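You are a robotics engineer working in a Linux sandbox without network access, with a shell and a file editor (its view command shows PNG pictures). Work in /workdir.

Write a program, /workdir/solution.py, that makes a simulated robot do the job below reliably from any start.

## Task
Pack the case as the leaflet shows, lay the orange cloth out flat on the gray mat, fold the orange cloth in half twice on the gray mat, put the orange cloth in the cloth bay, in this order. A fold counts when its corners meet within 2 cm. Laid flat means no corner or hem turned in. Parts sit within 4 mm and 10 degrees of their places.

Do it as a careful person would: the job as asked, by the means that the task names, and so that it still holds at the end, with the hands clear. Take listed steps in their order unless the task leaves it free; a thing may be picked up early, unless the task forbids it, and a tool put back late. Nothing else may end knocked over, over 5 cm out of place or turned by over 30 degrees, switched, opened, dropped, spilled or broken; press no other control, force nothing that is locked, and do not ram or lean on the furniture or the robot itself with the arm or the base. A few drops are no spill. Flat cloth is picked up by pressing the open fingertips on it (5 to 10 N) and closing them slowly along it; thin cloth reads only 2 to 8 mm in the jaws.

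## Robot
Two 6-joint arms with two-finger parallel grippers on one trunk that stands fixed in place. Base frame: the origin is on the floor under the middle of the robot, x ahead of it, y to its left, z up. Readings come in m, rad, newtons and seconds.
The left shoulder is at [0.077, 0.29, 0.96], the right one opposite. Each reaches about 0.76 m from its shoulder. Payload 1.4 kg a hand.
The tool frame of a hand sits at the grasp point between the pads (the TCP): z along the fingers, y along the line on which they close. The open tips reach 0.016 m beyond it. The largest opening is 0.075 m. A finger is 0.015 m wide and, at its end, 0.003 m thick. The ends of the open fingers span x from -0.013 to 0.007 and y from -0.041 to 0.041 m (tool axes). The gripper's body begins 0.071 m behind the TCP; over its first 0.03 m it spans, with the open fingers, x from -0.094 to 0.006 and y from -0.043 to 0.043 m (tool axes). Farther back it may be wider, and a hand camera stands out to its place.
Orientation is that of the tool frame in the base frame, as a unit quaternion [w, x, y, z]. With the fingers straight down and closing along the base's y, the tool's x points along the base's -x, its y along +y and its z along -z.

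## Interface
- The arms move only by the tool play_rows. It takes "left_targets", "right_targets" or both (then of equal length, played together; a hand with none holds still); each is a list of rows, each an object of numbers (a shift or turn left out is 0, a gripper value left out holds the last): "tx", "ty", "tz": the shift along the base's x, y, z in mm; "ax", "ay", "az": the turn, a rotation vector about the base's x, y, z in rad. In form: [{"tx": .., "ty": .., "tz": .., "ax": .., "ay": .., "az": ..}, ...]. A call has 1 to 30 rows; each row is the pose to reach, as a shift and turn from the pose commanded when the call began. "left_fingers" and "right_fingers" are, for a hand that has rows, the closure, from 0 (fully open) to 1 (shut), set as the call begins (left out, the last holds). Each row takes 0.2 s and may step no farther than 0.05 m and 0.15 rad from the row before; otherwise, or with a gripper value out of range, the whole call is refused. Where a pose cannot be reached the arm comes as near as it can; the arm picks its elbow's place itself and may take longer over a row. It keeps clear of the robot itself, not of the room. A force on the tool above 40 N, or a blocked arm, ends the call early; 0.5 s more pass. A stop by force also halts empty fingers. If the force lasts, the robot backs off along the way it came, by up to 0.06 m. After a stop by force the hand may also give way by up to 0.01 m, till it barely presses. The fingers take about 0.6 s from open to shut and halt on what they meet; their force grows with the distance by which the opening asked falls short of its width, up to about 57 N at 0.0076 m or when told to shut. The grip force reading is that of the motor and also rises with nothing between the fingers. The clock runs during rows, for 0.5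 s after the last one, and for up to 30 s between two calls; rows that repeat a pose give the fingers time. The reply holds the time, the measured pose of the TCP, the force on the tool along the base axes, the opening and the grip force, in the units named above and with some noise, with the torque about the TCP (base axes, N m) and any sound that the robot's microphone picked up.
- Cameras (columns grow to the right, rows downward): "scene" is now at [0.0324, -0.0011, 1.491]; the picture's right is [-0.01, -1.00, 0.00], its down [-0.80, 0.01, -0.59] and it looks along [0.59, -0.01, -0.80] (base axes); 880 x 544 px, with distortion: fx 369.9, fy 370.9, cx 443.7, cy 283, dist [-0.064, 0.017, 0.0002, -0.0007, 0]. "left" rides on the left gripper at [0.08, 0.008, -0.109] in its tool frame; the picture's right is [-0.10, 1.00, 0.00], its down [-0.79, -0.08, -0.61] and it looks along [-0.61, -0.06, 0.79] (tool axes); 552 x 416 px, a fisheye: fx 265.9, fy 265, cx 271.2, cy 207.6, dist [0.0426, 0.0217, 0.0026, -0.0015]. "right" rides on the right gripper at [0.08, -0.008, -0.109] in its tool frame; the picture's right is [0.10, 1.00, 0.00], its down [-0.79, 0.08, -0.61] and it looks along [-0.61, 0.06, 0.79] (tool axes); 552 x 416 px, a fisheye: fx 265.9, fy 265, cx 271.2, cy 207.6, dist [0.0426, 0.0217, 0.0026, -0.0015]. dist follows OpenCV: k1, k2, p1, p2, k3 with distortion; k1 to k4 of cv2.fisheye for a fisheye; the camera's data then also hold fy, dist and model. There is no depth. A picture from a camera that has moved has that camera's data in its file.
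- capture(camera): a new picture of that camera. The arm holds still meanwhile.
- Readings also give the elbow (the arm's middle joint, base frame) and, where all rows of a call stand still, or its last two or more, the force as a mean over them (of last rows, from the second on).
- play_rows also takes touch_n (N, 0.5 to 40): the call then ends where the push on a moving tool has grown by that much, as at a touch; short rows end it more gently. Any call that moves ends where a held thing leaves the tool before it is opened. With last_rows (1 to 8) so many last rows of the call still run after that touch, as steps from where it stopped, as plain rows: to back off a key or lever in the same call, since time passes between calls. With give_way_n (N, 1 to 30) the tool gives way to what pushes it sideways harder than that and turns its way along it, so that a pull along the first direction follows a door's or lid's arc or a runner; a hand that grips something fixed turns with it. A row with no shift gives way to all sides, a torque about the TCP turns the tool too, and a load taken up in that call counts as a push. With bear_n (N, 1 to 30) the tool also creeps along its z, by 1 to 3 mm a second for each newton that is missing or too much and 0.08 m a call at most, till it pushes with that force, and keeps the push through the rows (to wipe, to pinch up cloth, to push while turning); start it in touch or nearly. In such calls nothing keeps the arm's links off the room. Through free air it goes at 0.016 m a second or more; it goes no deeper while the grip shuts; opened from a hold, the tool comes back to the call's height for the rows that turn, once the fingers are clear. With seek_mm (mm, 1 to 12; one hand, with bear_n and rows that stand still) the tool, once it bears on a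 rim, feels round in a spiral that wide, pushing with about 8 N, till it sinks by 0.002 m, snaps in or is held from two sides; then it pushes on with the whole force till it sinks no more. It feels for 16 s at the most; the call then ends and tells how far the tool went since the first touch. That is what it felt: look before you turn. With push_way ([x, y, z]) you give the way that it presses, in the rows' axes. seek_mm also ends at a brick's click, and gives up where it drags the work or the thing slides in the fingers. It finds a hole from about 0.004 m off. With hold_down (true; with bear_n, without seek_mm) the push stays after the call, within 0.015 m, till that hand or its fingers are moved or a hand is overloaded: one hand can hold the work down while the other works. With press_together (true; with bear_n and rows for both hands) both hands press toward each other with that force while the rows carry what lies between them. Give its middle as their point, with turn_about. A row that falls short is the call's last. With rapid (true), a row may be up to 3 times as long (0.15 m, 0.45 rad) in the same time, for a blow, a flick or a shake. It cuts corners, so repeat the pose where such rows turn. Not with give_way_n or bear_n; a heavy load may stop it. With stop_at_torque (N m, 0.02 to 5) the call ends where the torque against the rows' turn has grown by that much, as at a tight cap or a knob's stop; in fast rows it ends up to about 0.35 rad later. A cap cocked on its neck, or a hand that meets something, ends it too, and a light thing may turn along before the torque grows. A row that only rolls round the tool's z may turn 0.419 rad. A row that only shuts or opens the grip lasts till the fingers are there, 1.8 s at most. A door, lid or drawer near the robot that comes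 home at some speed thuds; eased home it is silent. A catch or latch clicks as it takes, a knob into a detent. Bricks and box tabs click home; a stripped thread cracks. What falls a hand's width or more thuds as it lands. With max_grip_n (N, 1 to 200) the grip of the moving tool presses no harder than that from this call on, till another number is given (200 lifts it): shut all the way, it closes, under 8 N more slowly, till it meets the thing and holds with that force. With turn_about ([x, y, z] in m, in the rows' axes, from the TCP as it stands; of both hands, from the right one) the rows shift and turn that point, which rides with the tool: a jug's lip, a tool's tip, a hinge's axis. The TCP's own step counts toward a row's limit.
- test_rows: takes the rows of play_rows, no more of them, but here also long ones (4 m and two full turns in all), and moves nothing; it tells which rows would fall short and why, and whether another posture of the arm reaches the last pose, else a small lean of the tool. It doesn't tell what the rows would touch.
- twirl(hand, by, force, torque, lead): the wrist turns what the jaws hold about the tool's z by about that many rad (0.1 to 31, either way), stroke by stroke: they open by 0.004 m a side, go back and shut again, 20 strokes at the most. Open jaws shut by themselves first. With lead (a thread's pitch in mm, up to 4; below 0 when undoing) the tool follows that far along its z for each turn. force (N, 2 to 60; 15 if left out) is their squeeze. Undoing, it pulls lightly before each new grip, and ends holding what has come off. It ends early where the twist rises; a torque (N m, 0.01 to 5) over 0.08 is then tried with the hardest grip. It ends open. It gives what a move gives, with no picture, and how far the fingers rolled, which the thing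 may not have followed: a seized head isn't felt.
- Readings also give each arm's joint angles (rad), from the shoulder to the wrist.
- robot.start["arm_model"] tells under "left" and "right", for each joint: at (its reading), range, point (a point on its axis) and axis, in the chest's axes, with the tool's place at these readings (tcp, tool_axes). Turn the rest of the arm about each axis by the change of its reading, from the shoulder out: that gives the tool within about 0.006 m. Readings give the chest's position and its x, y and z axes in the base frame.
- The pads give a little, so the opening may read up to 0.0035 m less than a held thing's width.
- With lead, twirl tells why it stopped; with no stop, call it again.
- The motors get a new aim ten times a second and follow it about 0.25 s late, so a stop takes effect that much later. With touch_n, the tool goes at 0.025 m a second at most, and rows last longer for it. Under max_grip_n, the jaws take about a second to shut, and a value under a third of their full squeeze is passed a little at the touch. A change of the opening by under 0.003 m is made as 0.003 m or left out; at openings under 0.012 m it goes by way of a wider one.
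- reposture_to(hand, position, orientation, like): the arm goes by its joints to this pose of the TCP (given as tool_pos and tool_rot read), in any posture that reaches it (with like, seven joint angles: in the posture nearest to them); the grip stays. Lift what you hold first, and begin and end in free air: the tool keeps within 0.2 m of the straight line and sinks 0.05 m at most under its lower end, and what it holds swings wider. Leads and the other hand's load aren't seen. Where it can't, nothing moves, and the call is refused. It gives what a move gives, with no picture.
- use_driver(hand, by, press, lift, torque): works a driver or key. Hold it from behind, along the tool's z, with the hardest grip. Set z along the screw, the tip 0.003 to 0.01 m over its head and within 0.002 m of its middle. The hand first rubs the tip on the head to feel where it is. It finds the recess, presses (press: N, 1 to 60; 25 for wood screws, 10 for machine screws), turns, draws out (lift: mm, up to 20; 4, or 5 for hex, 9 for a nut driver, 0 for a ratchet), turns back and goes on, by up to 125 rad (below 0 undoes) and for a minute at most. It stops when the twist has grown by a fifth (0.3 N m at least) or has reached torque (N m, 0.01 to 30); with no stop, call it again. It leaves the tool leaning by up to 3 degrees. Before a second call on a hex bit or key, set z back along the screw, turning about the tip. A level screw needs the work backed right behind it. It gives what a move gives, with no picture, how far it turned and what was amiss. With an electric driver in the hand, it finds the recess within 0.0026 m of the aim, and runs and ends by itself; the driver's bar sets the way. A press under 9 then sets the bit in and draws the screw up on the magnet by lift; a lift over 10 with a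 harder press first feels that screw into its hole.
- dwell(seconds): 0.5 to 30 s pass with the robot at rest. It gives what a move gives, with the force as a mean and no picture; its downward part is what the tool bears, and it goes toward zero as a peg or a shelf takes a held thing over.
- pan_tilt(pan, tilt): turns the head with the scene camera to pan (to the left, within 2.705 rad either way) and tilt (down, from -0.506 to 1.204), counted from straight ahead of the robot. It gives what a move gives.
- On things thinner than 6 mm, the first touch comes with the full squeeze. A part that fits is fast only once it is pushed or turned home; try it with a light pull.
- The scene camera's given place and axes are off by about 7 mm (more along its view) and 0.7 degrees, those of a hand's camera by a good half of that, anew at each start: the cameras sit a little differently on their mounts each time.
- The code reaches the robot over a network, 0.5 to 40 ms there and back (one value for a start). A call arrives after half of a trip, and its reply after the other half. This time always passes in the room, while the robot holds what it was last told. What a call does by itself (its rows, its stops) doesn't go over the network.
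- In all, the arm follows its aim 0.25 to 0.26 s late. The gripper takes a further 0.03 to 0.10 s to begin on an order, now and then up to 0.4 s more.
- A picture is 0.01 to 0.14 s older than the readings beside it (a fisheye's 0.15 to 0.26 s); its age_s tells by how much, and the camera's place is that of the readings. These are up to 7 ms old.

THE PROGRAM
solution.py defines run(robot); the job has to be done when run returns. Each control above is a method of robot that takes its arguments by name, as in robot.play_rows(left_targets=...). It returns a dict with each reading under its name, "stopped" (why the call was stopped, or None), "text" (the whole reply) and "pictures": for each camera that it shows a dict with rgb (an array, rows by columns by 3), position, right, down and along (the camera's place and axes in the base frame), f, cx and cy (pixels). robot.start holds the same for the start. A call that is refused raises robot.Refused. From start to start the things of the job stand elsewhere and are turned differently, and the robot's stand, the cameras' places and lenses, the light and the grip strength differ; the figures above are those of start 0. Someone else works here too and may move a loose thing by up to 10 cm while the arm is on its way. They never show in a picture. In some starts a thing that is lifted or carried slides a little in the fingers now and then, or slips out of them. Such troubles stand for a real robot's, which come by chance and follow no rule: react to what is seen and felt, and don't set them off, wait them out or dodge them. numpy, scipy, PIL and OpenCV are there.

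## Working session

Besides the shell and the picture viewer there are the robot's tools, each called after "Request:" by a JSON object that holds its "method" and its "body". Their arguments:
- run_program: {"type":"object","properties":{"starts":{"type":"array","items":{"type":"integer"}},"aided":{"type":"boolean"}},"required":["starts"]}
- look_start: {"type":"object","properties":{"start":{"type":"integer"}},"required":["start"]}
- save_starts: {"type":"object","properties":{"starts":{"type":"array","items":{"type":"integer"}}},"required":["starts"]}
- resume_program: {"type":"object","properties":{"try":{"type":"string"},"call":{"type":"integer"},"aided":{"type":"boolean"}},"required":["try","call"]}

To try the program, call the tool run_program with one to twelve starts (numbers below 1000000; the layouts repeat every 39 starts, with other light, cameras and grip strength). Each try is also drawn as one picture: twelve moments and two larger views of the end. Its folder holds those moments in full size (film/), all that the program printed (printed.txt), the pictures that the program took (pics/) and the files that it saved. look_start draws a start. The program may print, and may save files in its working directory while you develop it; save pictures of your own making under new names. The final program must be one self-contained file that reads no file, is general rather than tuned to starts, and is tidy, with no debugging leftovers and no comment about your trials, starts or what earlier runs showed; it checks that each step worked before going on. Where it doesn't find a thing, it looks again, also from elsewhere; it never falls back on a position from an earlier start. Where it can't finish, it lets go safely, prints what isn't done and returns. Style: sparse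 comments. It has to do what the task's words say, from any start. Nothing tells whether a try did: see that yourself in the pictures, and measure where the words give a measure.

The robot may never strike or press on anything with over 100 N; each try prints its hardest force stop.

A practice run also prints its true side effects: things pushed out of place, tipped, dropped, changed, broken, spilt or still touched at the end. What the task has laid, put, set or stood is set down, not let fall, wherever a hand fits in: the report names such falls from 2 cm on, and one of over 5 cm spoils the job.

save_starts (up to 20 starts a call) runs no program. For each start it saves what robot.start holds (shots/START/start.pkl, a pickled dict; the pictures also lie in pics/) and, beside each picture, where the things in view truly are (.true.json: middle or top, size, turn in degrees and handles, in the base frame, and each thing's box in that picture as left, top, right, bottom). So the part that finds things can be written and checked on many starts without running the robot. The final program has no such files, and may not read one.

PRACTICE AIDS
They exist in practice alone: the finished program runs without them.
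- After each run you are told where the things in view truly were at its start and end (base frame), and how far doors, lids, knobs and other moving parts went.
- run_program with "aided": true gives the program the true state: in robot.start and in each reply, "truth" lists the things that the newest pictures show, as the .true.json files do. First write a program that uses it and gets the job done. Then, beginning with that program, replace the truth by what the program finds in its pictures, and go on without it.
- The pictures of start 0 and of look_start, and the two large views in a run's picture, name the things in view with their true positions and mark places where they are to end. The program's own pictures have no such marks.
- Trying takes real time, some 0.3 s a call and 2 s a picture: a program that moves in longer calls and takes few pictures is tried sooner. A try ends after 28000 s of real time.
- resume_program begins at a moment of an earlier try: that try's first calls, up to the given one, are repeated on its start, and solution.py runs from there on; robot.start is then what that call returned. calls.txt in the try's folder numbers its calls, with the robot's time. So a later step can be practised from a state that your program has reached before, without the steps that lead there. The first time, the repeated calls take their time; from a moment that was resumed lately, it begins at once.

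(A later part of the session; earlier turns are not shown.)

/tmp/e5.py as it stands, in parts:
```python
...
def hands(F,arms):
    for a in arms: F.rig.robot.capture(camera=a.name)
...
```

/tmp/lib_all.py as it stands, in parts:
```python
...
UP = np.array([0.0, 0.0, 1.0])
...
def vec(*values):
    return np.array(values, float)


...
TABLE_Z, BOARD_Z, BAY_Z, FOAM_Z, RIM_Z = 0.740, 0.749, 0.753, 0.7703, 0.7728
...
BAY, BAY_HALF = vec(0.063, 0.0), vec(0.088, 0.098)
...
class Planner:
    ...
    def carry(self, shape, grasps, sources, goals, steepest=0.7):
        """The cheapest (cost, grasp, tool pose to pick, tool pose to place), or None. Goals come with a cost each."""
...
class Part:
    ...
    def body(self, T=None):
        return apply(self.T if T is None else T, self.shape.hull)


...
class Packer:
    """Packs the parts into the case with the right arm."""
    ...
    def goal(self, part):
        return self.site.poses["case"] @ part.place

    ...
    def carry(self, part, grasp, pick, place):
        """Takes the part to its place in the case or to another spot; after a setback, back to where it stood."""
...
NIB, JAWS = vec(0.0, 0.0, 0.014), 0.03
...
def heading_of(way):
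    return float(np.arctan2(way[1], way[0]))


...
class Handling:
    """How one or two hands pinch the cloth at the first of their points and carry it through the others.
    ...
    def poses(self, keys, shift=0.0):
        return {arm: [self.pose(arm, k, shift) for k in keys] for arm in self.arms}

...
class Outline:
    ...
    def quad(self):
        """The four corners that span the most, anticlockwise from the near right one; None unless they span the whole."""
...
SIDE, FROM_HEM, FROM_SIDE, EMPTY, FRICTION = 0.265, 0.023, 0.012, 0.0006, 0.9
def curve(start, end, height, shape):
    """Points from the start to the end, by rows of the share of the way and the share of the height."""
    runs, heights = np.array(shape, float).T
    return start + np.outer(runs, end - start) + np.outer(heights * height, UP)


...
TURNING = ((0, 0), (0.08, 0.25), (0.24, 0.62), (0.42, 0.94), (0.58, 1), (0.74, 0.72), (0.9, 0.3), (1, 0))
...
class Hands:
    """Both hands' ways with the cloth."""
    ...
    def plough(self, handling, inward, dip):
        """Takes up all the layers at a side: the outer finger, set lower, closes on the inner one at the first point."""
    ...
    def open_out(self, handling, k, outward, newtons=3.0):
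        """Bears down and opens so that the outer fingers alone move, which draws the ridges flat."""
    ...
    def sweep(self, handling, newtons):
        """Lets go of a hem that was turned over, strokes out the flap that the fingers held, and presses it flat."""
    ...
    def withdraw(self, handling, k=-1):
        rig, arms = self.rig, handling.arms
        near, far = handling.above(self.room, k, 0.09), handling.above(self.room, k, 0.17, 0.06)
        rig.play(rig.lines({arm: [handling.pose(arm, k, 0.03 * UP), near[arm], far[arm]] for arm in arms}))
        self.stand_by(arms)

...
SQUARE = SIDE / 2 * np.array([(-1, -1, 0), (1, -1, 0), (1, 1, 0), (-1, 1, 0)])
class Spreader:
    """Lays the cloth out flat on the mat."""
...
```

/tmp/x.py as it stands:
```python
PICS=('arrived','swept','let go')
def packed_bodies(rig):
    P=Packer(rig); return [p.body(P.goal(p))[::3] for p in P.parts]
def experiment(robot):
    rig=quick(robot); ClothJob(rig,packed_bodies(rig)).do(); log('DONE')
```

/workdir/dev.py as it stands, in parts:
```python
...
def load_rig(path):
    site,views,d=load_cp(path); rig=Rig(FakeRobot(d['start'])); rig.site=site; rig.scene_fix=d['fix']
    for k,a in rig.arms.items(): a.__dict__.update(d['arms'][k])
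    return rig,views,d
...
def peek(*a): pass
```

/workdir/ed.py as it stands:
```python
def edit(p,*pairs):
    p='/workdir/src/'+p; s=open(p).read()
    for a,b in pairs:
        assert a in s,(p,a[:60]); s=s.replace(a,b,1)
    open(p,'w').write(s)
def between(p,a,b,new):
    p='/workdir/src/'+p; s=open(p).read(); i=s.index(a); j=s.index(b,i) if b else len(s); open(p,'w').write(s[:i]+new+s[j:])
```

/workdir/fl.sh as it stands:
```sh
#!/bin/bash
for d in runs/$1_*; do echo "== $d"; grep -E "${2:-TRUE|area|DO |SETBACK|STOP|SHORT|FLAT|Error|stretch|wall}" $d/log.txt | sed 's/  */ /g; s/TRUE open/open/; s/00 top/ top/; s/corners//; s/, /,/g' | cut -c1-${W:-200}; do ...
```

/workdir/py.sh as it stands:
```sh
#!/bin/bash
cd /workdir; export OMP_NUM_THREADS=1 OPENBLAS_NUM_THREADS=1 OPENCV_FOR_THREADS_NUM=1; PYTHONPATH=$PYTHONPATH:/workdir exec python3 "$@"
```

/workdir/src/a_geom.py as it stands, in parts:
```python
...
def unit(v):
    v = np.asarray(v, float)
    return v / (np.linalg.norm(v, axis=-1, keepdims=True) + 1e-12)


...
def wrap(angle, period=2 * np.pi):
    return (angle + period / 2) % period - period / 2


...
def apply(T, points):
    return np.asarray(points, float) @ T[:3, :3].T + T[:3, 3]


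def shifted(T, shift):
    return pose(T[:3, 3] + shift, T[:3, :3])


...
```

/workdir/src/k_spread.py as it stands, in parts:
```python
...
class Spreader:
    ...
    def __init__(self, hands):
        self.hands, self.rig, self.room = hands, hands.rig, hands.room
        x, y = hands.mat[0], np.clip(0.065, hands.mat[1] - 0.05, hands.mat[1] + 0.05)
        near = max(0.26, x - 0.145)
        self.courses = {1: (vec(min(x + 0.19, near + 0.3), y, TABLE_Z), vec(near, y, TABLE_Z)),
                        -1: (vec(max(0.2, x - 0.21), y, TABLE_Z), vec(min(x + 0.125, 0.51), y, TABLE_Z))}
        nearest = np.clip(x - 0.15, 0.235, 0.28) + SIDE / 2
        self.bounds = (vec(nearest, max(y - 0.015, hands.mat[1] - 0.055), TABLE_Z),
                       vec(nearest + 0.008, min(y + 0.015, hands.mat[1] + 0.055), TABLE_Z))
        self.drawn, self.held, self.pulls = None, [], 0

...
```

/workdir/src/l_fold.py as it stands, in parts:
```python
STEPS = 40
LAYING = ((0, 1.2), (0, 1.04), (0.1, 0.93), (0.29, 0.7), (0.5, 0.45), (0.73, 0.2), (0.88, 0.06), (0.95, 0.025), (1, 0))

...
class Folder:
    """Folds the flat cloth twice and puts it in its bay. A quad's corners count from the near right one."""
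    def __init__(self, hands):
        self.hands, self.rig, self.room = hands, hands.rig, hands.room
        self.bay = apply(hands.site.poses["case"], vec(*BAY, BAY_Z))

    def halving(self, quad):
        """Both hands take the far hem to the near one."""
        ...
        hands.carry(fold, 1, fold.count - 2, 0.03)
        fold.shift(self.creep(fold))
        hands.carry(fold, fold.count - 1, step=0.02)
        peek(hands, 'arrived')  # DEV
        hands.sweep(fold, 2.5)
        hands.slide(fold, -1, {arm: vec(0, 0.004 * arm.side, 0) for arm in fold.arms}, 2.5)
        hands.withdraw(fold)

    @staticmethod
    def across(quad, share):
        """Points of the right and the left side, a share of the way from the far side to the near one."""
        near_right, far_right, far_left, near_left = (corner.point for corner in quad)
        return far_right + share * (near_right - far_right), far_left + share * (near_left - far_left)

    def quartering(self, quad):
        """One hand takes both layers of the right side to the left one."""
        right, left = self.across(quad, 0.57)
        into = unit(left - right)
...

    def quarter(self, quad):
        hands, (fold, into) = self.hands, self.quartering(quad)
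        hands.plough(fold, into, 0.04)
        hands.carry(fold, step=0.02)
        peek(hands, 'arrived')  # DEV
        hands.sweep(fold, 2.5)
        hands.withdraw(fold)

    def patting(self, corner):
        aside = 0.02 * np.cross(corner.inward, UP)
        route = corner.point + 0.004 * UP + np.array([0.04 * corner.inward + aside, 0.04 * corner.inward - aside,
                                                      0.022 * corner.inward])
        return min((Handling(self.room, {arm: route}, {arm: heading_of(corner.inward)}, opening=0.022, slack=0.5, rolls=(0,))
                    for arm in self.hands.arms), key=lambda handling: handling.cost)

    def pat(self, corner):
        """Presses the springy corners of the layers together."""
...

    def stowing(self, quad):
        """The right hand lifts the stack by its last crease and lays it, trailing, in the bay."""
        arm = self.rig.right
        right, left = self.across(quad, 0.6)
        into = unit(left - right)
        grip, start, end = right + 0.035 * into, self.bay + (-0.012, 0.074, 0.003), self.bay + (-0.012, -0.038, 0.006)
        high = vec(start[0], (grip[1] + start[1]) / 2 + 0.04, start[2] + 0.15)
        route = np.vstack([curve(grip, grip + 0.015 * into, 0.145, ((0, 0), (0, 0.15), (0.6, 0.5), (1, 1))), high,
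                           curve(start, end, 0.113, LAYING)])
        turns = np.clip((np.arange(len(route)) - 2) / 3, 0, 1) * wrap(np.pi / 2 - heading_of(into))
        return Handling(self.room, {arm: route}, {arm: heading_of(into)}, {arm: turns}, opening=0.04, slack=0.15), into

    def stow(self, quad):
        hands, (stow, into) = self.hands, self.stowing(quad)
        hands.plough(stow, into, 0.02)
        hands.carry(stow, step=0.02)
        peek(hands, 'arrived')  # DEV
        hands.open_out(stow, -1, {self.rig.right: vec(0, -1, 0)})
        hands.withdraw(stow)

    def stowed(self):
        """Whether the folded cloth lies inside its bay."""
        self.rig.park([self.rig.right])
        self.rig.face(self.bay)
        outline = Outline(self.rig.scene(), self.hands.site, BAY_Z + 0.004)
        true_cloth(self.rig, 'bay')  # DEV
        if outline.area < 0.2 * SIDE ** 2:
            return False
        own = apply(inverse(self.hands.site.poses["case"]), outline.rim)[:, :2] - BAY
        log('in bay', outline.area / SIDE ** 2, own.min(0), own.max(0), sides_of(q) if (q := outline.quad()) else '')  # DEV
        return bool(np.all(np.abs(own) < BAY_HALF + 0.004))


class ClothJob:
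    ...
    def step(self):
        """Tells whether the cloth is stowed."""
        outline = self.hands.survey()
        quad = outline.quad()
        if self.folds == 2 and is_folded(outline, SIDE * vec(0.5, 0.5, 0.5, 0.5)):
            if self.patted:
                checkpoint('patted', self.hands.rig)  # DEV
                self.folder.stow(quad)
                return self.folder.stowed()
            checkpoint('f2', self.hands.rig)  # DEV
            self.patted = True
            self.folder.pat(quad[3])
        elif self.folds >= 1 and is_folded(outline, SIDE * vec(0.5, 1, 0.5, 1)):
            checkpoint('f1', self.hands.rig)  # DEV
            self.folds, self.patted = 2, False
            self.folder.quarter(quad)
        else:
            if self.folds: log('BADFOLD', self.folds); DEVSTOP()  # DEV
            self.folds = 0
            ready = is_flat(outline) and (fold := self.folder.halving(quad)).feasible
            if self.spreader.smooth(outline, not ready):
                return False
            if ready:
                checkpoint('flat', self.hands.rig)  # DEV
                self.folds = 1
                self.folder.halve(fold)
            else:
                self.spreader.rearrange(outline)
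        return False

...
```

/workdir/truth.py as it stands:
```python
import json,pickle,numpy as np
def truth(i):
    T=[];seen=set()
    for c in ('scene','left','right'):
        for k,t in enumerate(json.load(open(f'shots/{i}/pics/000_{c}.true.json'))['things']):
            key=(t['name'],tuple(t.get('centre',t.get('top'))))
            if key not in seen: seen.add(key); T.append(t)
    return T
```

View /workdir/start0/pics/000_scene.png

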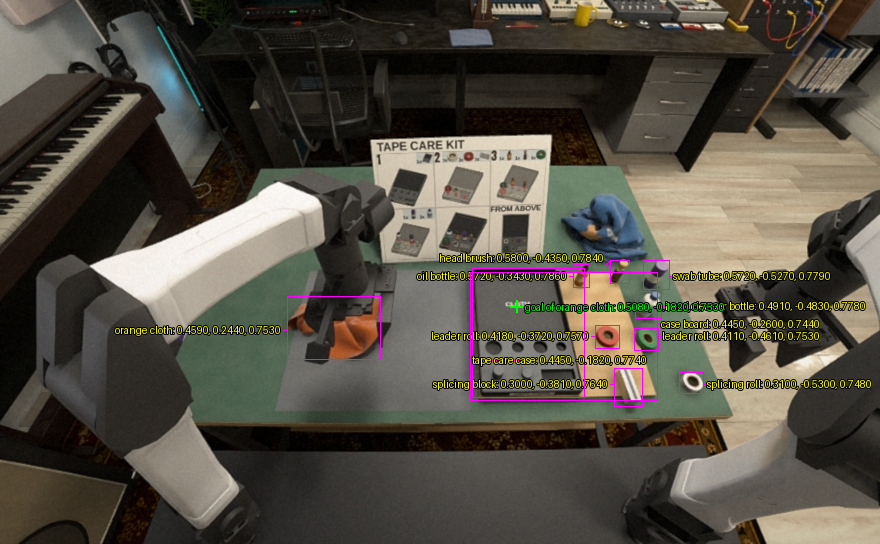

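```bash
cd /workdir; cp -r src /tmp/src_backup_1715; cat > /tmp/e.py <<'EOF'
from ed import *
between('l_fold.py','    @staticmethod\n    def across','    def quarter(self','''    def across(self, quad, share):
        """Points of the side that the second fold starts from and of the other, a share of the way from the far side."""
        near_right, far_right, far_left, near_left = (corner.point for corner in quad)
        return [far_right + share * (near_right - far_right), far_left + share * (near_left - far_left)][::self.way]

    def quartering(self, quad):
        """One hand takes both layers of one side to the other."""
        start, end = self.across(quad, 0.57)
        into = unit(end - start)
        route = curve(start + (JAWS - 0.004) * into, end - 0.032 * into + 0.012 * UP, 0.095, TURNING)
        return min((Handling(self.room, {arm: route}, {arm: heading_of(into)}, slides={arm: 0.041 * into + 0.002 * UP},
                             slack=0.15, heeled=True) for arm in self.hands.arms), key=lambda handling: handling.cost), into

''')
between('l_fold.py','    def stowing(self','    def stow(self','''    def stowing(self, quad):
        """The right hand lifts the stack by its last crease and lays it, trailing, in the bay."""
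        arm, (crease, hems) = self.rig.right, self.across(quad, 0.6)
        into = unit(hems - crease)
        grip = crease + 0.035 * into
        start, end = self.bay + (-0.012, 0.074 * self.way, 0.003), self.bay + (-0.012, -0.038 * self.way, 0.006)
        high = vec(start[0], self.bay[1] + 0.17, start[2] + 0.15)
        route = np.vstack([curve(grip, grip + 0.015 * into, 0.145, ((0, 0), (0, 0.15), (0.6, 0.5), (1, 1))), high,
                           start + 0.15 * UP, curve(start, end, 0.113, LAYING)])
        turns = np.clip((np.arange(len(route)) - 2) / 3, 0, 1) * wrap(self.way * np.pi / 2 - heading_of(into))
        return Handling(self.room, {arm: route}, {arm: heading_of(into)}, {arm: turns}, opening=0.04, slack=0.15), into

''')
edit('l_fold.py',('''        self.bay = apply(hands.site.poses["case"], vec(*BAY, BAY_Z))
''','''        self.bay = apply(hands.site.poses["case"], vec(*BAY, BAY_Z))
        self.way = -1
'''),('LAYING = ((0, 1.2), (0, 1.04)','LAYING = ((0, 1.04)'),('vec(0, -1, 0)})','vec(0, -self.way, 0)})'),('self.folder.pat(quad[3])','self.folder.pat(quad[3 * (self.folder.way > 0)])'))
EOF
python3 /tmp/e.py 2>&1 || (cp /tmp/e.py ./e_tmp.py; python3 e_tmp.py; rm e_tmp.py)
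cat > /tmp/t3.py <<'EOF'
from dev import *
from types import SimpleNamespace as NS
def quad_of(pts):
    pts=np.array(pts); m=pts.mean(0)
    return [NS(point=p,inward=unit(unit(pts[k-1]-p)+unit(pts[(k+1)%4]-p))) for k,p in enumerate(pts)]
mats=[(0.345,-0.01),(0.345,0.04),(0.345,0.14),(0.345,0.19),(0.395,0.04),(0.395,0.09),(0.395,0.19),(0.445,0.09),(0.445,0.14)]
def T(f,*a):
    t=time.time(); r=f(*a); h=r[0] if isinstance(r,tuple) else r
    return '%.1f%s%s'%(h.cost,h.arms[0].name[0] if len(h.arms)==1 else '',[h.angles[a][k,1:].round(2).tolist() for a in h.arms for k in (0,-1)] if h.feasible else '')
for s in (7,):
  for mx,my in mats:
    rig,views,d=load_rig('runs/032_start%d/cp_smooth.pkl'%s); M=rig.site.poses['mat']; sh=vec(mx,my,0)-M[:3,3]*(1,1,0)
    for k in rig.site.poses: rig.site.poses[k]=shifted(rig.site.poses[k],sh)
    P=Packer(rig); bodies=[p.body(P.goal(p))[::3] for p in P.parts]
    H=Hands(rig,bodies); S=Spreader(H); F=Folder(H)
    for way in (1,-1):
      out=[]; F.way=way
      for mid in (S.bounds[0]-(0.01,0.005,0),S.bounds[1]+(0.005,0.005,0)):
        q=mid+SQUARE; q2=q.copy(); q2[[1,2],0]-=SIDE/2; q3=q2.copy(); q3[[0,1] if way>0 else [2,3],1]+=way*SIDE/2
        out.append('q %s p %s s %s'%(T(F.quartering,quad_of(q2)),T(F.patting,quad_of(q3)[3*(way>0)])[:4],T(F.stowing,quad_of(q3))))
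      print(mx,my,way,' | '.join(out).replace(', ',','))
EOF
time ./py.sh /tmp/t3.py
```

```text
0.345 -0.01 1 q 0.1l[[-0.15,0.0],[0.0,-0.25]] p 0.1l s 0.0r[[-0.15,0.0],[0.0,0.0]] | q 0.1l[[0.0,0.0],[0.0,-0.25]] p 0.0l s 0.0r[[0.0,0.0],[0.0,0.0]]
0.345 -0.01 -1 q 0.1l[[-0.15,0.0],[0.0,0.25]] p 0.1r s 0.0r[[-0.15,0.0],[0.0,0.0]] | q 0.1l[[0.0,0.0],[0.0,0.25]] p 0.0l s 0.0r[[0.0,0.0],[0.0,0.0]]
0.345 0.04 1 q 0.1r[[-0.15,0.0],[0.0,-0.25]] p 0.1l s 0.0r[[-0.15,0.0],[0.0,0.0]] | q 0.1l[[0.0,0.0],[0.0,-0.25]] p 0.0l s 0.1r[[0.0,0.0],[0.0,0.0]]
0.345 0.04 -1 q 0.1l[[-0.15,0.0],[0.0,0.25]] p 0.1l s 0.0r[[-0.15,0.0],[0.0,0.0]] | q 0.1l[[0.0,0.0],[0.0,0.25]] p 0.0l s 0.0r[[0.0,0.0],[0.0,0.0]]
0.345 0.14 1 q 0.1l[[-0.15,0.0],[0.0,-0.25]] p 0.1l s 0.1r[[-0.15,0.0],[0.0,0.0]] | q 0.1l[[0.0,0.0],[0.0,-0.25]] p 0.0l s 1.3r[[0.0,0.0],[0.0,0.0]]
0.345 0.14 -1 q infl p 2.4l s 0.1r[[-0.15,0.0],[0.0,0.0]] | q 0.1l[[0.0,0.0],[0.0,0.25]] p 0.5r s 0.0r[[0.0,0.0],[0.0,0.0]]
0.345 0.19 1 q 0.1l[[-0.15,0.0],[0.0,-0.25]] p 0.1l s 10.5r[[0.15,0.0],[0.0,0.0]] | q 0.1l[[0.0,0.0],[0.0,-0.25]] p 0.0l s infr
0.345 0.19 -1 q infl p 2.4l s 0.1r[[-0.15,0.0],[0.0,0.0]] | q 0.1l[[0.0,0.0],[0.0,0.25]] p 0.5r s 0.1r[[0.0,0.0],[0.0,0.0]]
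0.395 0.04 1 q 0.1l[[0.0,0.0],[0.0,-0.25]] p 0.1l s 0.0r[[0.0,0.0],[0.0,0.0]] | q 0.1l[[0.0,0.0],[0.0,-0.25]] p 0.0l s 0.1r[[0.0,0.0],[0.0,0.0]]
0.395 0.04 -1 q 0.1l[[0.0,0.0],[0.0,0.25]] p 0.1l s 0.0r[[0.0,0.0],[0.0,0.0]] | q 0.1l[[0.0,0.0],[0.0,0.25]] p 0.0l s 0.0r[[0.0,0.0],[0.0,0.0]]
0.395 0.09 1 q 0.1l[[0.0,0.0],[0.0,-0.25]] p 0.1l s 0.0r[[0.0,0.0],[0.0,0.0]] | q 0.1l[[0.0,0.0],[0.0,-0.25]] p 0.0l s 0.1r[[0.0,0.0],[0.0,0.0]]
0.395 0.09 -1 q 0.1l[[0.0,0.0],[0.0,0.25]] p 0.4l s 0.0r[[0.0,0.0],[0.0,0.0]] | q 0.1l[[0.0,0.0],[0.0,0.25]] p 0.0l s 0.0r[[0.0,0.0],[0.0,0.0]]
0.395 0.19 1 q 0.1l[[0.0,0.0],[0.0,-0.25]] p 0.1l s 15.7r[[0.0,0.0],[0.0,0.0]] | q 0.1l[[0.0,0.0],[0.0,-0.25]] p 0.0l s infr
0.395 0.19 -1 q infl p 0.7l s 0.1r[[0.0,0.0],[0.0,0.0]] | q 0.1l[[0.0,0.0],[0.0,0.25]] p 0.0l s 0.1r[[0.15,0.0],[0.0,0.0]]
0.445 0.09 1 q 0.1l[[0.0,0.0],[0.0,-0.25]] p 0.0l s 0.1r[[0.0,0.0],[0.0,0.0]] | q 0.1l[[0.0,0.0],[0.0,-0.25]] p 0.0l s 0.1r[[0.15,0.0],[0.0,0.0]]
0.445 0.09 -1 q 0.1l[[0.0,0.0],[0.0,0.25]] p 0.1r s 0.1r[[0.0,0.0],[0.0,0.0]] | q 0.1l[[0.0,0.0],[0.0,0.25]] p 0.0l s 0.1r[[0.0,0.0],[0.0,0.0]]
0.445 0.14 1 q 0.1l[[0.0,0.0],[0.0,-0.25]] p 0.0l s 0.1r[[0.15,0.0],[0.0,0.0]] | q 0.1l[[0.0,0.0],[0.0,-0.25]] p 0.0l s 0.2r[[0.3,0.0],[0.0,0.0]]
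0.445 0.14 -1 q 20.9r[[-0.3,0.0],[0.0,-0.25]] p 0.0r s 0.1r[[0.0,0.0],[0.0,0.0]] | q 0.1l[[0.0,0.0],[0.0,0.25]] p 0.0l s 0.1r[[0.0,0.0],[0.0,0.0]]
real	0m30.232s
user	0m29.862s
sys	0m0.187s
```

```bash
cd /workdir; cat > e_tmp.py <<'EOF'
from ed import *
between('l_fold.py','    def across(self','    def patting(self','''    @staticmethod
    def across(quad, share, way):
        """Points of the right and the left side, or the other way round, a share of the way from the far side."""
        near_right, far_right, far_left, near_left = (corner.point for corner in quad)
        return [far_right + share * (near_right - far_right), far_left + share * (near_left - far_left)][::way]

    def quartering(self, quad):
        """One hand takes both layers of the right side to the left one, or back if the stack would end out of reach."""
        options = []
        for way in (1, -1):
            start, end = self.across(quad, 0.57, way)
            into = unit(end - start)
            route = curve(start + (JAWS - 0.004) * into, end - 0.032 * into + 0.012 * UP, 0.095, TURNING)
            fold = min((Handling(self.room, {arm: route}, {arm: heading_of(into)}, slides={arm: 0.041 * into + 0.002 * UP},
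                                 slack=0.15, heeled=True) for arm in self.hands.arms), key=lambda handling: handling.cost)
            options.append((fold.cost + self.stowing((start + end) / 2 + 0.005 * UP[[0, 2, 1]], into).cost, way, fold, into))
            if options[-1][0] < 2:
                break
        return min(options, key=lambda option: option[0])[1:]

    def quarter(self, quad):
        hands, (self.way, fold, into) = self.hands, self.quartering(quad)
        hands.plough(fold, into, 0.04)
        hands.carry(fold, step=0.02)
        peek(hands, 'arrived')  # DEV
        hands.sweep(fold, 2.5)
        hands.withdraw(fold)

'''.replace('0.005 * UP[[0, 2, 1]]','(0, 0.005, 0)'))
between('l_fold.py','    def stowing(self','    def stowed(self','''    def stowing(self, crease, into):
        """The right hand lifts the stack by its last crease and lays it, trailing, in the bay."""
        arm, way, grip = self.rig.right, np.sign(into[1]), crease + 0.035 * into
        start, end = self.bay + (-0.012, 0.074 * way, 0.003), self.bay + (-0.012, -0.038 * way, 0.006)
        high = vec(start[0], self.bay[1] + 0.17, start[2] + 0.15)
        route = np.vstack([curve(grip, grip + 0.015 * into, 0.145, ((0, 0), (0, 0.15), (0.6, 0.5), (1, 1))), high,
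                           start + 0.145 * UP, curve(start, end, 0.113, LAYING)])
        turns = np.clip((np.arange(len(route)) - 2) / 3, 0, 1) * wrap(way * np.pi / 2 - heading_of(into))
        return Handling(self.room, {arm: route}, {arm: heading_of(into)}, {arm: turns}, opening=0.04, slack=0.15)

    def stow(self, quad):
        hands, (crease, hems) = self.hands, self.across(quad, 0.6, self.way)
        stow = self.stowing(crease, unit(hems - crease))
        hands.plough(stow, unit(hems - crease), 0.02)
        hands.carry(stow, step=0.02)
        peek(hands, 'arrived')  # DEV
        hands.open_out(stow, -1, {self.rig.right: vec(0, -self.way, 0)})
        hands.withdraw(stow)

''')
edit('l_fold.py',('self.way = -1','self.way = 1'))
edit('k_spread.py',('hands.mat[1] - 0.05, hands','hands.mat[1] - 0.045, hands'),('max(y - 0.015, hands.mat[1] - 0.055)','max(y - 0.015, hands.mat[1] - 0.045)'))
EOF
python3 e_tmp.py; cat > /tmp/t3.py <<'EOF'
from dev import *
from types import SimpleNamespace as NS
def quad_of(pts):
    pts=np.array(pts); m=pts.mean(0)
    return [NS(point=p,inward=unit(unit(pts[k-1]-p)+unit(pts[(k+1)%4]-p))) for k,p in enumerate(pts)]
mats=[(0.345,0.14),(0.345,0.19),(0.395,0.14),(0.395,0.19),(0.445,0.14)]
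for s in (7,):
  for mx,my in mats:
    rig,views,d=load_rig('runs/032_start%d/cp_smooth.pkl'%s); M=rig.site.poses['mat']; sh=vec(mx,my,0)-M[:3,3]*(1,1,0)
    for k in rig.site.poses: rig.site.poses[k]=shifted(rig.site.poses[k],sh)
    P=Packer(rig); bodies=[p.body(P.goal(p))[::3] for p in P.parts]
    H=Hands(rig,bodies); S=Spreader(H); F=Folder(H); out=[]
    for mid in (S.bounds[0]-(0.01,0.005,0),S.bounds[1]+(0.005,0.005,0)):
        q=mid+SQUARE; q2=q.copy(); q2[[1,2],0]-=SIDE/2
        way,f,into=F.quartering(quad_of(q2))
        out.append('h %.1f way %d q %.1f s %.1f'%(F.halving(quad_of(q)).cost,way,f.cost,F.stowing(np.mean(F.across(quad_of(q2),.6,way),0),into).cost))
    print(mx,my,' | '.join(out))
EOF
time ./py.sh /tmp/t3.py; ./mk.sh /tmp/x.py
```

```text
0.345 0.14 h 0.2 way 1 q 0.1 s 0.2 | h 1.0 way -1 q 0.1 s 0.0
0.345 0.19 h 0.3 way -1 q 0.1 s 0.1 | h 1.1 way -1 q 0.1 s 0.1
0.395 0.14 h 0.3 way 1 q 0.1 s 0.1 | h 0.5 way -1 q 0.1 s 0.1
0.395 0.19 h 0.5 way -1 q 0.1 s 0.1 | h 0.7 way -1 q 0.1 s 0.1
0.445 0.14 h 0.5 way 1 q 0.1 s 0.1 | h 0.8 way 1 q 0.1 s 0.3
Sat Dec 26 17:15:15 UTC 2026
real	0m44.449s
user	0m42.182s
sys	0m2.208s
```

Request:
{"method": "run_program", "body": {"starts": [7,8,14,19], "aided": true}}

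```text
start 7: the program ran to its end; ended at 202 s after 119 calls; force stops 0; side effects: none; picture: runs/034_start7/film.png
truly, at the start (base frame, m): splicing block middle [0.474, -0.631, 0.755], turned 26.0 degrees; leader roll middle [0.389, -0.611, 0.748], turned 139.0 degrees; leader roll middle [0.383, -0.499, 0.757], turned -84.0 degrees; splicing roll middle [0.292, -0.558, 0.753], turned -172.0 degrees; head brush middle [0.461, -0.47, 0.784], turned 12.0 degrees; oil bottle middle [0.252, -0.619, 0.777], turned -132.0 degrees; head cleaner bottle middle [0.519, -0.488, 0.787], turned -111.0 degrees; swab tube middle [0.355, -0.419, 0.788], turned 50.0 degrees; orange cloth middle [0.414, 0.115, 0.757], its own corners [[0.416, 0.23, 0.741], [0.421, 0.134, 0.741], [0.478, 0.009, 0.741], [0.332, 0.11, 0.741]], 27% lying open; gray mat top [0.395, 0.04, 0.74], turned -90.0 degrees; cloth bay top [0.458, -0.282, 0.753], turned -90.0 degrees; case board middle [0.395, -0.36, 0.744], turned -90.0 degrees; tape care case middle [0.395, -0.282, 0.774], turned -90.0 degrees
truly, at the end (base frame, m): splicing block middle [0.474, -0.631, 0.755], turned 26.0 degrees; leader roll middle [0.389, -0.611, 0.748], turned 139.0 degrees; leader roll middle [0.383, -0.499, 0.757], turned -84.0 degrees; splicing roll middle [0.292, -0.558, 0.753], turned -172.0 degrees; head brush middle [0.461, -0.47, 0.784], turned 12.0 degrees; oil bottle middle [0.252, -0.619, 0.777], turned -132.0 degrees; head cleaner bottle middle [0.519, -0.488, 0.787], turned -111.0 degrees; swab tube middle [0.355, -0.419, 0.788], turned 50.0 degrees; orange cloth middle [0.323, 0.115, 0.745], its own corners [[0.262, 0.171, 0.752], [0.272, 0.185, 0.744], [0.27, 0.183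, 0.756], [0.259, 0.173, 0.741]], 25% lying open; gray mat top [0.395, 0.04, 0.74], turned -90.0 degrees; cloth bay top [0.458, -0.282, 0.753], turned -90.0 degrees; case board middle [0.395, -0.36, 0.744], turned -90.0 degrees; tape care case middle [0.395, -0.282, 0.774], turned -90.0 degrees
: experiment(robot)
         ~~~~~~~~~~^^^^^^^
  File "solution.py", line 2684, in experiment
    rig=quick(robot); ClothJob(rig,packed_bodies(rig)).do(); log('DONE')
                      ~~~~~~~~~~~~~~~~~~~~~~~~~~~~~~~~~~~^^
  File "solution.py", line 2593, in do
    if self.step():
       ~~~~~~~~~^^
  File "solution.py", line 2574, in step
    if self.folds: log('BADFOLD', self.folds); DEVSTOP()  # DEV
                                               ~~~~~~~^^
  File "solution.py", line 2679, in DEVSTOP
    def DEVSTOP(): raise DevStop()
                   ^^^^^^^^^^^^^^^
<run_path>.DevStop

start 8: the program ran to its end; ended at 334 s after 188 calls; force stops 0; side effects: none; picture: runs/034_start8/film.png
truly, at the start (base frame, m): splicing block middle [0.353, -0.403, 0.763], turned -85.0 degrees; leader roll middle [0.307, -0.282, 0.757], turned -90.0 degrees; leader roll middle [0.209, -0.29, 0.757], turned -173.0 degrees; splicing roll middle [0.416, -0.377, 0.757], turned -11.0 degrees; head brush middle [0.304, -0.408, 0.775], turned 63.0 degrees; oil bottle middle [0.299, -0.477, 0.777], turned -165.0 degrees; head cleaner bottle middle [0.487, -0.463, 0.778], turned 113.0 degrees; swab tube middle [0.404, -0.467, 0.779], turned -71.0 degrees; orange cloth middle [0.301, 0.241, 0.758], its own corners [[0.289, 0.354, 0.742], [0.305, 0.265, 0.741], [0.369, 0.173, 0.741], [0.227, 0.194, 0.741]], 23% lying open; gray mat top [0.345, 0.19, 0.74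], turned -90.0 degrees; cloth bay top [0.408, -0.132, 0.753], turned -90.0 degrees; case board middle [0.345, -0.21, 0.744], turned -90.0 degrees; tape care case middle [0.345, -0.132, 0.774], turned -90.0 degrees; case leaflet middle [0.667, -0.024, 0.873], turned -80.0 degrees; blue t-shirt middle [0.635, -0.396, 0.775], its own corners (two of the hem, then the upper outer ends) [[0.63, -0.477, 0.742], [0.612, -0.401, 0.741], [0.733, -0.38, 0.741], [0.562, -0.457, 0.743]], the middle of its top edge [0.688, -0.304, 0.742], 17% lying open
truly, at the end (base frame, m): splicing block middle [0.353, -0.403, 0.763], turned -85.0 degrees; leader roll middle [0.307, -0.282, 0.757], turned -90.0 degrees; leader roll middle [0.209, -0.29, 0.757], turned -173.0 degrees; splicing roll middle [0.416, -0.377, 0.757], turned -11.0 degrees; head brush middle [0.304, -0.408, 0.775], turned 63.0 degrees; oil bottle middle [0.299, -0.477, 0.777], turned -165.0 degrees; head cleaner bottle middle [0.487, -0.463, 0.778], turned 113.0 degrees; swab tube middle [0.404, -0.467, 0.779], turned -71.0 degrees; orange cloth middle [0.306, 0.159, 0.743], its own corners [[0.244, 0.271, 0.75], [0.247, 0.028, 0.743], [0.256, 0.025, 0.751], [0.25, 0.281, 0.763]], 48% lying open; gray mat top [0.345, 0.19, 0.74], turned -90.0 degrees; cloth bay top [0.408, -0.132, 0.753], turned -90.0 degrees; tape care case middle [0.345, -0.132, 0.774], turned -90.0 degrees; case board middle [0.345, -0.21, 0.744], turned -90.0 degrees; case leaflet middle [0.667, -0.024, 0.873], turned -80.0 degrees
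Trying again: the cloth was not pinched
: experiment(robot)
         ~~~~~~~~~~^^^^^^^
  File "solution.py", line 2684, in experiment
    rig=quick(robot); ClothJob(rig,packed_bodies(rig)).do(); log('DONE')
                      ~~~~~~~~~~~~~~~~~~~~~~~~~~~~~~~~~~~^^
  File "solution.py", line 2593, in do
    if self.step():
       ~~~~~~~~~^^
  File "solution.py", line 2574, in step
    if self.folds: log('BADFOLD', self.folds); DEVSTOP()  # DEV
                                               ~~~~~~~^^
  File "solution.py", line 2679, in DEVSTOP
    def DEVSTOP(): raise DevStop()
                   ^^^^^^^^^^^^^^^
<run_path>.DevStop

start 14: the program ran to its end; ended at 216 s after 121 calls; force stops 0; side effects: none; picture: runs/034_start14/film.png
truly, at the start (base frame, m): splicing block middle [0.511, -0.567, 0.755], turned -23.0 degrees; leader roll middle [0.322, -0.386, 0.757], turned -176.0 degrees; leader roll middle [0.249, -0.382, 0.757], turned -94.0 degrees; splicing roll middle [0.512, -0.372, 0.757], turned 104.0 degrees; head brush middle [0.424, -0.572, 0.775], turned -146.0 degrees; oil bottle middle [0.441, -0.395, 0.786], turned 39.0 degrees; head cleaner bottle middle [0.339, -0.573, 0.778], turned -35.0 degrees; swab tube middle [0.379, -0.535, 0.755], turned 23.0 degrees; orange cloth middle [0.332, 0.104, 0.757], its own corners [[0.341, 0.222, 0.743], [0.343, 0.125, 0.741], [0.399, 0.035, 0.741], [0.235, 0.097, 0.74]], 28% lying open; gray mat top [0.395, 0.09, 0.74], turned -90.0 degrees; cloth bay top [0.458, -0.232, 0.753], turned -90.0 degrees; case board middle [0.395, -0.31, 0.744], turned -90.0 degrees; tape care case middle [0.395, -0.232, 0.774], turned -90.0 degrees
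truly, at the end (base frame, m): splicing block middle [0.511, -0.567, 0.755], turned -23.0 degrees; leader roll middle [0.322, -0.386, 0.757], turned -176.0 degrees; leader roll middle [0.249, -0.382, 0.757], turned -94.0 degrees; splicing roll middle [0.512, -0.372, 0.757], turned 104.0 degrees; head brush middle [0.424, -0.572, 0.775], turned -146.0 degrees; oil bottle middle [0.441, -0.395, 0.786], turned 39.0 degrees; head cleaner bottle middle [0.339, -0.573, 0.778], turned -35.0 degrees; swab tube middle [0.379, -0.535, 0.755], turned 23.0 degrees; orange cloth middle [0.315, 0.119, 0.746], its own corners [[0.254, 0.177, 0.753], [0.278, 0.199, 0.741], [0.263, 0.183, 0.755], [0.258, 0.184, 0.741]], 25% lying open; gray mat top [0.395, 0.09, 0.74], turned -90.0 degrees; cloth bay top [0.458, -0.232, 0.753], turned -90.0 degrees; case board middle [0.395, -0.31, 0.744], turned -90.0 degrees
: experiment(robot)
         ~~~~~~~~~~^^^^^^^
  File "solution.py", line 2684, in experiment
    rig=quick(robot); ClothJob(rig,packed_bodies(rig)).do(); log('DONE')
                      ~~~~~~~~~~~~~~~~~~~~~~~~~~~~~~~~~~~^^
  File "solution.py", line 2593, in do
    if self.step():
       ~~~~~~~~~^^
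  File "solution.py", line 2574, in step
    if self.folds: log('BADFOLD', self.folds); DEVSTOP()  # DEV
                                               ~~~~~~~^^
  File "solution.py", line 2679, in DEVSTOP
    def DEVSTOP(): raise DevStop()
                   ^^^^^^^^^^^^^^^
<run_path>.DevStop

start 19: the program ran to its end; ended at 291 s after 156 calls; force stops 0; side effects: none; picture: runs/034_start19/film.png
truly, at the start (base frame, m): splicing block middle [0.546, -0.522, 0.755], turned 172.0 degrees; leader roll middle [0.312, -0.448, 0.756], turned 87.0 degrees; leader roll middle [0.297, -0.342, 0.757], turned -153.0 degrees; splicing roll middle [0.529, -0.344, 0.757], turned -16.0 degrees; head brush middle [0.518, -0.414, 0.784], turned 116.0 degrees; oil bottle middle [0.413, -0.331, 0.786], turned -119.0 degrees; head cleaner bottle middle [0.595, -0.348, 0.787], turned 126.0 degrees; swab tube middle [0.435, -0.509, 0.779], turned -155.0 degrees; orange cloth middle [0.396, 0.195, 0.754], its own corners [[0.374, 0.287, 0.741], [0.415, 0.22, 0.741], [0.476, 0.126, 0.741], [0.303, 0.143, 0.741]], 29% lying open; gray mat top [0.445, 0.14, 0.74], turned -90.0 degrees; cloth bay top [0.508, -0.182, 0.753], turned -90.0 degrees; case board middle [0.445, -0.26, 0.744], turned -90.0 degrees; tape care case middle [0.445, -0.182, 0.774], turned -90.0 degrees
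truly, at the end (base frame, m): splicing block middle [0.546, -0.522, 0.755], turned 172.0 degrees; leader roll middle [0.312, -0.448, 0.756], turned 87.0 degrees; leader roll middle [0.297, -0.342, 0.757], turned -153.0 degrees; splicing roll middle [0.529, -0.344, 0.757], turned -16.0 degrees; head brush middle [0.518, -0.414, 0.784], turned 116.0 degrees; oil bottle middle [0.413, -0.331, 0.786], turned -119.0 degrees; head cleaner bottle middle [0.595, -0.348, 0.787], turned 126.0 degrees; swab tube middle [0.435, -0.509, 0.779], turned -155.0 degrees; orange cloth middle [0.5, -0.176, 0.76], its own corners [[0.445, -0.105, 0.754], [0.444, -0.108, 0.754], [0.423, -0.131, 0.764], [0.482, -0.146, 0.754]], 25% lying open; gray mat top [0.445, 0.14, 0.74], turned -90.0 degrees; cloth bay top [0.508, -0.182, 0.753], turned -90.0 degrees
```

```bash
cd /workdir; W=170 ./fl.sh 034 "s\] area|DO |SETBACK|STOP|SHORT|MEET|creep \[[-0-9]*,|in bay|BADFOLD|checkpoint|shut"
```

```text
== runs/034_start14
[6 15s] area 0.282 x(-47,-112 a117 f1.6) 2(4,-55 a84 f1.1) x(4,100 a89 f1.3) 0(-48,132 a57 f2.7) 3(-161,8 a89 f0.5) [219 62 168 166]
[8 15s] DO drag 4.0335
[20 51s] area 0.301 x(-122,-158 a144 f6.6) 2(-77,-187 a81 f0.9) x(-55,-157 a147 f5.7) x(29,47 a83 f1.9) x(12,62 a102 f2.9) x(-61,26 a97 f1.5) 3(-151,-28 a86 f0.8) [ 67 22
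[23 57s] DO lay 1.3294
[31 74s] shut left 0.0015 58.0000
[31 74s] shut right 0.0018 57.2000
[50 107s] area 0.904 2(-172,-163 a82 f0.6) 1(65,-138 a101 f0.8) 0(66,116 a87 f0.3) 3(-171,98 a114 f1.8) [238 255 239 262]
[61 125s] area 0.953 2(-131,-170 a86 f0.5) 1(124,-148 a98 f0.6) 0(113,115 a87 f0.4) 3(-132,85 a108 f1.3) [257 264 248 256]
[72 148s] area 0.962 2(-134,-164 a86 f0.5) 1(120,-142 a98 f0.5) 0(112,118 a88 f0.3) 3(-146,98 a95 f0.5) [255 261 260 263]
[72 148s] checkpoint flat call 72
[80 161s] shut left 0.0018 58.3000
[80 161s] shut right 0.0018 58.1000
[82 164s] creep MEET [51. 54.6]
[82 164s] creep [13,1]
[84 166s] arrived MEET [27.7 35.3]
[86 167s] let go MEET [28.3 41.2]
[90 169s] swept MEET [12.7 23. ]
[98 177s] MEET [12.9 27.1]
[98 177s] area 0.493 2(-149,-158 a102 f1.4) x(-16,-170 a87 f0.3) x(-14,100 a87 f0.3) 3(-135,101 a90 f0.3) [134 271 120 260]
[98 177s] checkpoint f1 call 98
[108 196s] shut left 0.0024 13.4000
[110 201s] arrived MEET [13.2 20.9 39.9 47.9 49.5 56.2]
[112 207s] let go MEET [14. 15.3 23.4 25.4 29.8 30.3]
[115 208s] swept MEET [10.3 14.5 16.1 22.9 25. 32. ]
[121 216s] MEET [11. 14.5 14.9 25. 26. 34.7]
[121 216s] area 0.254 x(-146,-33 a95 f0.8) x(-8,-38 a88 f0.5) x(-4,38 a156 f7.7) x(-16,92 a84 f0.5) x(-106,110 a128 f3.2) 0(-138,85 a132 f3.1) [137 131 122 119]
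[121 216s] BADFOLD 2
 if self.folds: log('BADFOLD',self.folds); DEVSTOP() # DEV
 File "solution.py",line 2679,in DEVSTOP
 def DEVSTOP(): raise DevStop()
== runs/034_start19
[6 14s] area 0.285 x(-22,-67 a107 f1.8) 2(29,-15 a89 f0.4) x(-11,162 a102 f1.4) x(-64,172 a88 f0.9) x(-91,50 a179 f6906.0) 3(-143,1 a91 f0.4) [138 73 210 188]
[8 14s] DO drag 6.6805
[20 50s] area 0.310 2(-60,-178 a93 f0.4) x(17,89 a96 f0.7) 0(-14,91 a120 f3.1) x(-40,57 a134 f5.3) 3(-140,-31 a90 f0.3) 
[23 56s] DO lay 0.0709
[31 72s] shut left 0.0022 7.0000
[31 72s] shut right 0.0020 13.3000
[50 106s] area 0.927 2(-189,-181 a99 f0.6) 1(52,-144 a101 f0.7) 0(34,116 a83 f0.6) 3(-194,79 a111 f1.5) [245 261 231 261]
[61 125s] area 0.970 2(-139,-181 a96 f0.6) 1(114,-162 a94 f0.4) 0(102,103 a88 f0.4) 3(-150,76 a105 f1.1) [255 266 254 257]
[72 146s] area 0.981 2(-153,-181 a89 f0.3) 1(102,-157 a96 f0.5) 0(93,104 a90 f0.3) 3(-167,83 a97 f0.6) [256 262 262 266]
[72 146s] checkpoint flat call 72
[80 164s] shut left 0.0017 50.2000
[80 164s] shut right 0.0017 50.0000
[82 168s] creep [0,0]
[84 169s] arrived MEET [31.8 33.1]
[86 170s] let go MEET [20.1 33.8]
[90 172s] swept MEET [ 6.7 18.5]
[98 184s] MEET [ 7.5 18. ]
[98 184s] area 0.500 2(-166,-190 a91 f0.3) x(-38,-184 a89 f0.3) x(-44,83 a87 f0.3) 0(-175,80 a91 f0.8) [128 267 131 270]
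[98 184s] checkpoint f1 call 98
[108 203s] shut left 0.0022 8.4000
[110 208s] arrived MEET [ 5.7 27.4 40.1 42.1 49.8 50.1]
[112 209s] let go MEET [ 5.5 14.2 16.8 25.5 31. 32.1]
[115 211s] swept MEET [ 5.2 9.5 12.4 18.8 22.1 23.7]
[121 219s] MEET [ 5.5 7.7 11.2 19.3 22.1 23.6]
[121 219s] area 0.256 x(-173,-62 a91 f0.3) x(-36,-49 a84 f0.7) x(-44,76 a87 f0.4) 0(-173,77 a97 f1.1) [137 126 128 139]
[121 219s] checkpoint f2 call 121
[134 243s] MEET [ 3.3 5.2 6.3 15.4 17.7 19.5]
[134 243s] area 0.260 x(-173,-62 a93 f0.4) x(-36,-49 a86 f0.7) x(-44,76 a85 f0.5) 0(-176,78 a98 f0.7) [137 126 131 140]
[134 243s] checkpoint patted call 134
[145 265s] shut right 0.0031 16.0000
[148 274s] arrived MEET [ 2.2 31.3 33.4 55.4 56. 62.6]
[156 291s] bay MEET [ 3.2 32.7 35.5 53.7 55.2 61.7]
[156 291s] in bay 0.2532 [-0.0813 -0.0631] [0.0607 0.077 ] [0.1216 0.1306 0.1144 0.141 ]
== runs/034_start7
[6 14s] area 0.276 x(22,-49 a126 f2.0) 2(83,-30 a81 f0.9) x(84,170 a90 f0.4) 0(22,197 a70 f3.0) x(1,120 a179 f2728.1) 3(-66,69 a94 f0.9) [179 200 67 156]
[8 14s] DO drag 5.0301
[20 47s] area 0.330 2(16,-182 a77 f1.2) x(132,96 a36 f4.4) x(27,67 a109 f1.7) 3(-55,-4 a94 f0.7) [302 109 109 191]
[23 54s] DO lay 4.0223
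[31 70s] shut left 0.0021 17.2000
[31 70s] shut right 0.0021 12.0000
[48 101s] area 0.928 2(-197,-103 a105 f1.3) 1(40,-111 a100 f0.7) 0(69,143 a81 f0.8) 3(-179,149 a100 f0.8) [237 256 248 254]
[59 120s] area 0.964 2(-129,-124 a94 f0.8) 1(115,-121 a95 f0.4) 0(126,142 a84 f0.7) 3(-132,132 a99 f0.8) [244 264 258 256]
[70 138s] area 0.976 2(-138,-130 a89 f0.5) 1(123,-123 a90 f0.3) 0(125,139 a88 f0.2) 3(-130,131 a97 f0.6) [261 263 256 261]
[70 138s] checkpoint flat call 70
[78 151s] shut left 0.0017 56.7000
[78 151s] shut right 0.0017 56.9000
[80 154s] creep MEET [48.8 51.1]
[80 154s] creep [10,7]
[82 156s] arrived MEET [31. 32.8]
[84 157s] let go MEET [23.9 43.1]
[88 159s] swept MEET [ 6.4 12.1]
[96 167s] MEET [11.9 12.4]
[96 167s] area 0.495 2(-132,-129 a93 f0.4) x(-1,-123 a86 f0.6) x(-10,144 a87 f0.4) 3(-135,135 a94 f0.6) [131 268 125 264]
[96 167s] checkpoint f1 call 96
[106 187s] shut left 0.0032 24.1000
[108 191s] arrived MEET [11.1 20. 47.8 50.2 51.1 52.8]
[110 192s] let go MEET [10.2 12.9 19.7 21.9 27.6 31.9]
[113 194s] swept MEET [ 9.4 11.7 13.4 16.9 18.4 20.4]
[119 202s] MEET [11.6 12.3 15. 17.9 19. 21.1]
[119 202s] area 0.257 x(-135,10 a96 f0.5) x(3,8 a85 f0.8) x(-4,138 a101 f0.9) 1(-119,146 a121 f2.2) 0(-135,128 a128 f2.7) [138 130 115 137]
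[119 202s] BADFOLD 2
 if self.folds: log('BADFOLD',self.folds); DEVSTOP() # DEV
 File "solution.py",line 2679,in DEVSTOP
 def DEVSTOP(): raise DevStop()
== runs/034_start8
[6 14s] area 0.233 x(-26,-65 a139 f5.9) x(-2,-60 a115 f3.6) 2(21,-18 a92 f0.4) x(1,147 a100 f1.1) 0(-47,168 a72 f1.9) 3(-118,3 a94 f0.5) [132 208 52 180]
[8 14s] DO drag 3.8016
[20 48s] area 0.269 x(-74,-160 a108 f2.2) 2(-26,-188 a86 f0.5) 0(102,19 a61 f2.4) x(70,30 a163 f10.4) x(36,33 a151 f7.8) 1(0,15 a100 f1.6) 3(-47,-40 a88 f0.8) 
[23 55s] DO lay 0.6952
[31 72s] shut left 0.0020 16.6000
[31 72s] shut right 0.0004 0.1000
[36 82s] SETBACK the cloth was not pinched
[38 83s] area 0.283 x(-74,-177 a97 f1.1) 2(-21,-185 a98 f1.0) 0(110,8 a65 f1.5) x(66,22 a143 f5.2) x(36,30 a128 f5.3) 1(2,11 a109 f2.8) 3(-53,-47 a91 f0.2) 
[40 83s] DO lay 3.8437
[48 98s] shut left 0.0020 53.9000
[48 98s] shut right 0.0016 53.8000
[61 122s] area 0.574 x(59,-216 a118 f2.0) x(95,-216 a155 f5.2) x(138,-195 a140 f2.9) x(156,-168 a149 f3.9) 0(162,92 a73 f1.4) 1(-32,-10 a96 f0.5) [107 261 220 226]
[63 122s] DO lay 4.9520
[71 137s] shut left 0.0023 7.7000
[71 137s] shut right 0.0020 13.6000
[85 165s] area 0.859 1(-123,-187 a92 f0.6) 2(108,-178 a95 f0.7) 3(91,77 a100 f0.8) x(-103,69 a164 f8.8) 0(-144,55 a98 f0.7) [232 257 237 244]
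[96 184s] area 0.925 1(-81,-170 a88 f0.3) 2(164,-172 a97 f0.7) 3(157,90 a97 f0.6) 0(-92,73 a99 f1.1) [246 263 250 244]
[107 203s] area 0.939 1(-96,-170 a83 f0.6) 2(156,-159 a94 f0.6) 3(141,100 a98 f0.8) 0(-110,79 a103 f1.3) [253 260 252 250]
[118 222s] area 0.942 1(-103,-166 a88 f0.4) 2(150,-154 a96 f0.7) 3(135,104 a95 f0.6) 0(-118,82 a101 f0.9) [254 259 254 249]
[129 242s] area 0.935 1(-110,-159 a87 f0.3) 2(145,-152 a94 f0.5) 3(134,104 a95 f0.4) 0(-118,86 a104 f1.1) [256 257 253 246]
[140 260s] area 0.938 1(-113,-158 a82 f0.6) 2(142,-151 a96 f0.7) 3(133,105 a95 f0.5) 0(-119,90 a103 f1.2) [255 257 253 249]
[151 280s] area 0.938 1(-93,-154 a82 f0.6) 2(161,-161 a95 f0.6) 3(160,101 a98 f0.8) 0(-92,90 a104 f1.3) [255 263 253 244]
[162 299s] area 0.942 1(-99,-156 a79 f0.8) 2(156,-156 a97 f0.7) 3(153,103 a99 f0.8) 0(-99,91 a105 f1.1) [256 259 253 248]
[162 299s] checkpoint flat call 162
[170 314s] shut left 0.0018 54.4000
[170 314s] shut right 0.0017 53.9000
[172 317s] creep MEET [42.2 48.1]
[172 317s] creep [3,8]
[174 319s] arrived MEET [23.7 34.4]
[176 320s] let go MEET [17.6 18. ]
[180 322s] swept MEET [11.2 17.7]
[188 334s] MEET [12.4 17.5]
[188 334s] area 0.478 1(-98,-163 a92 f1.0) x(31,-160 a90 f0.3) x(18,106 a89 f0.2) 3(-91,96 a96 f1.7) [129 267 110 259]
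[188 334s] BADFOLD 1
 if self.folds: log('BADFOLD',self.folds); DEVSTOP() # DEV
 File "solution.py",line 2679,in DEVSTOP
 def DEVSTOP(): raise DevStop()
```

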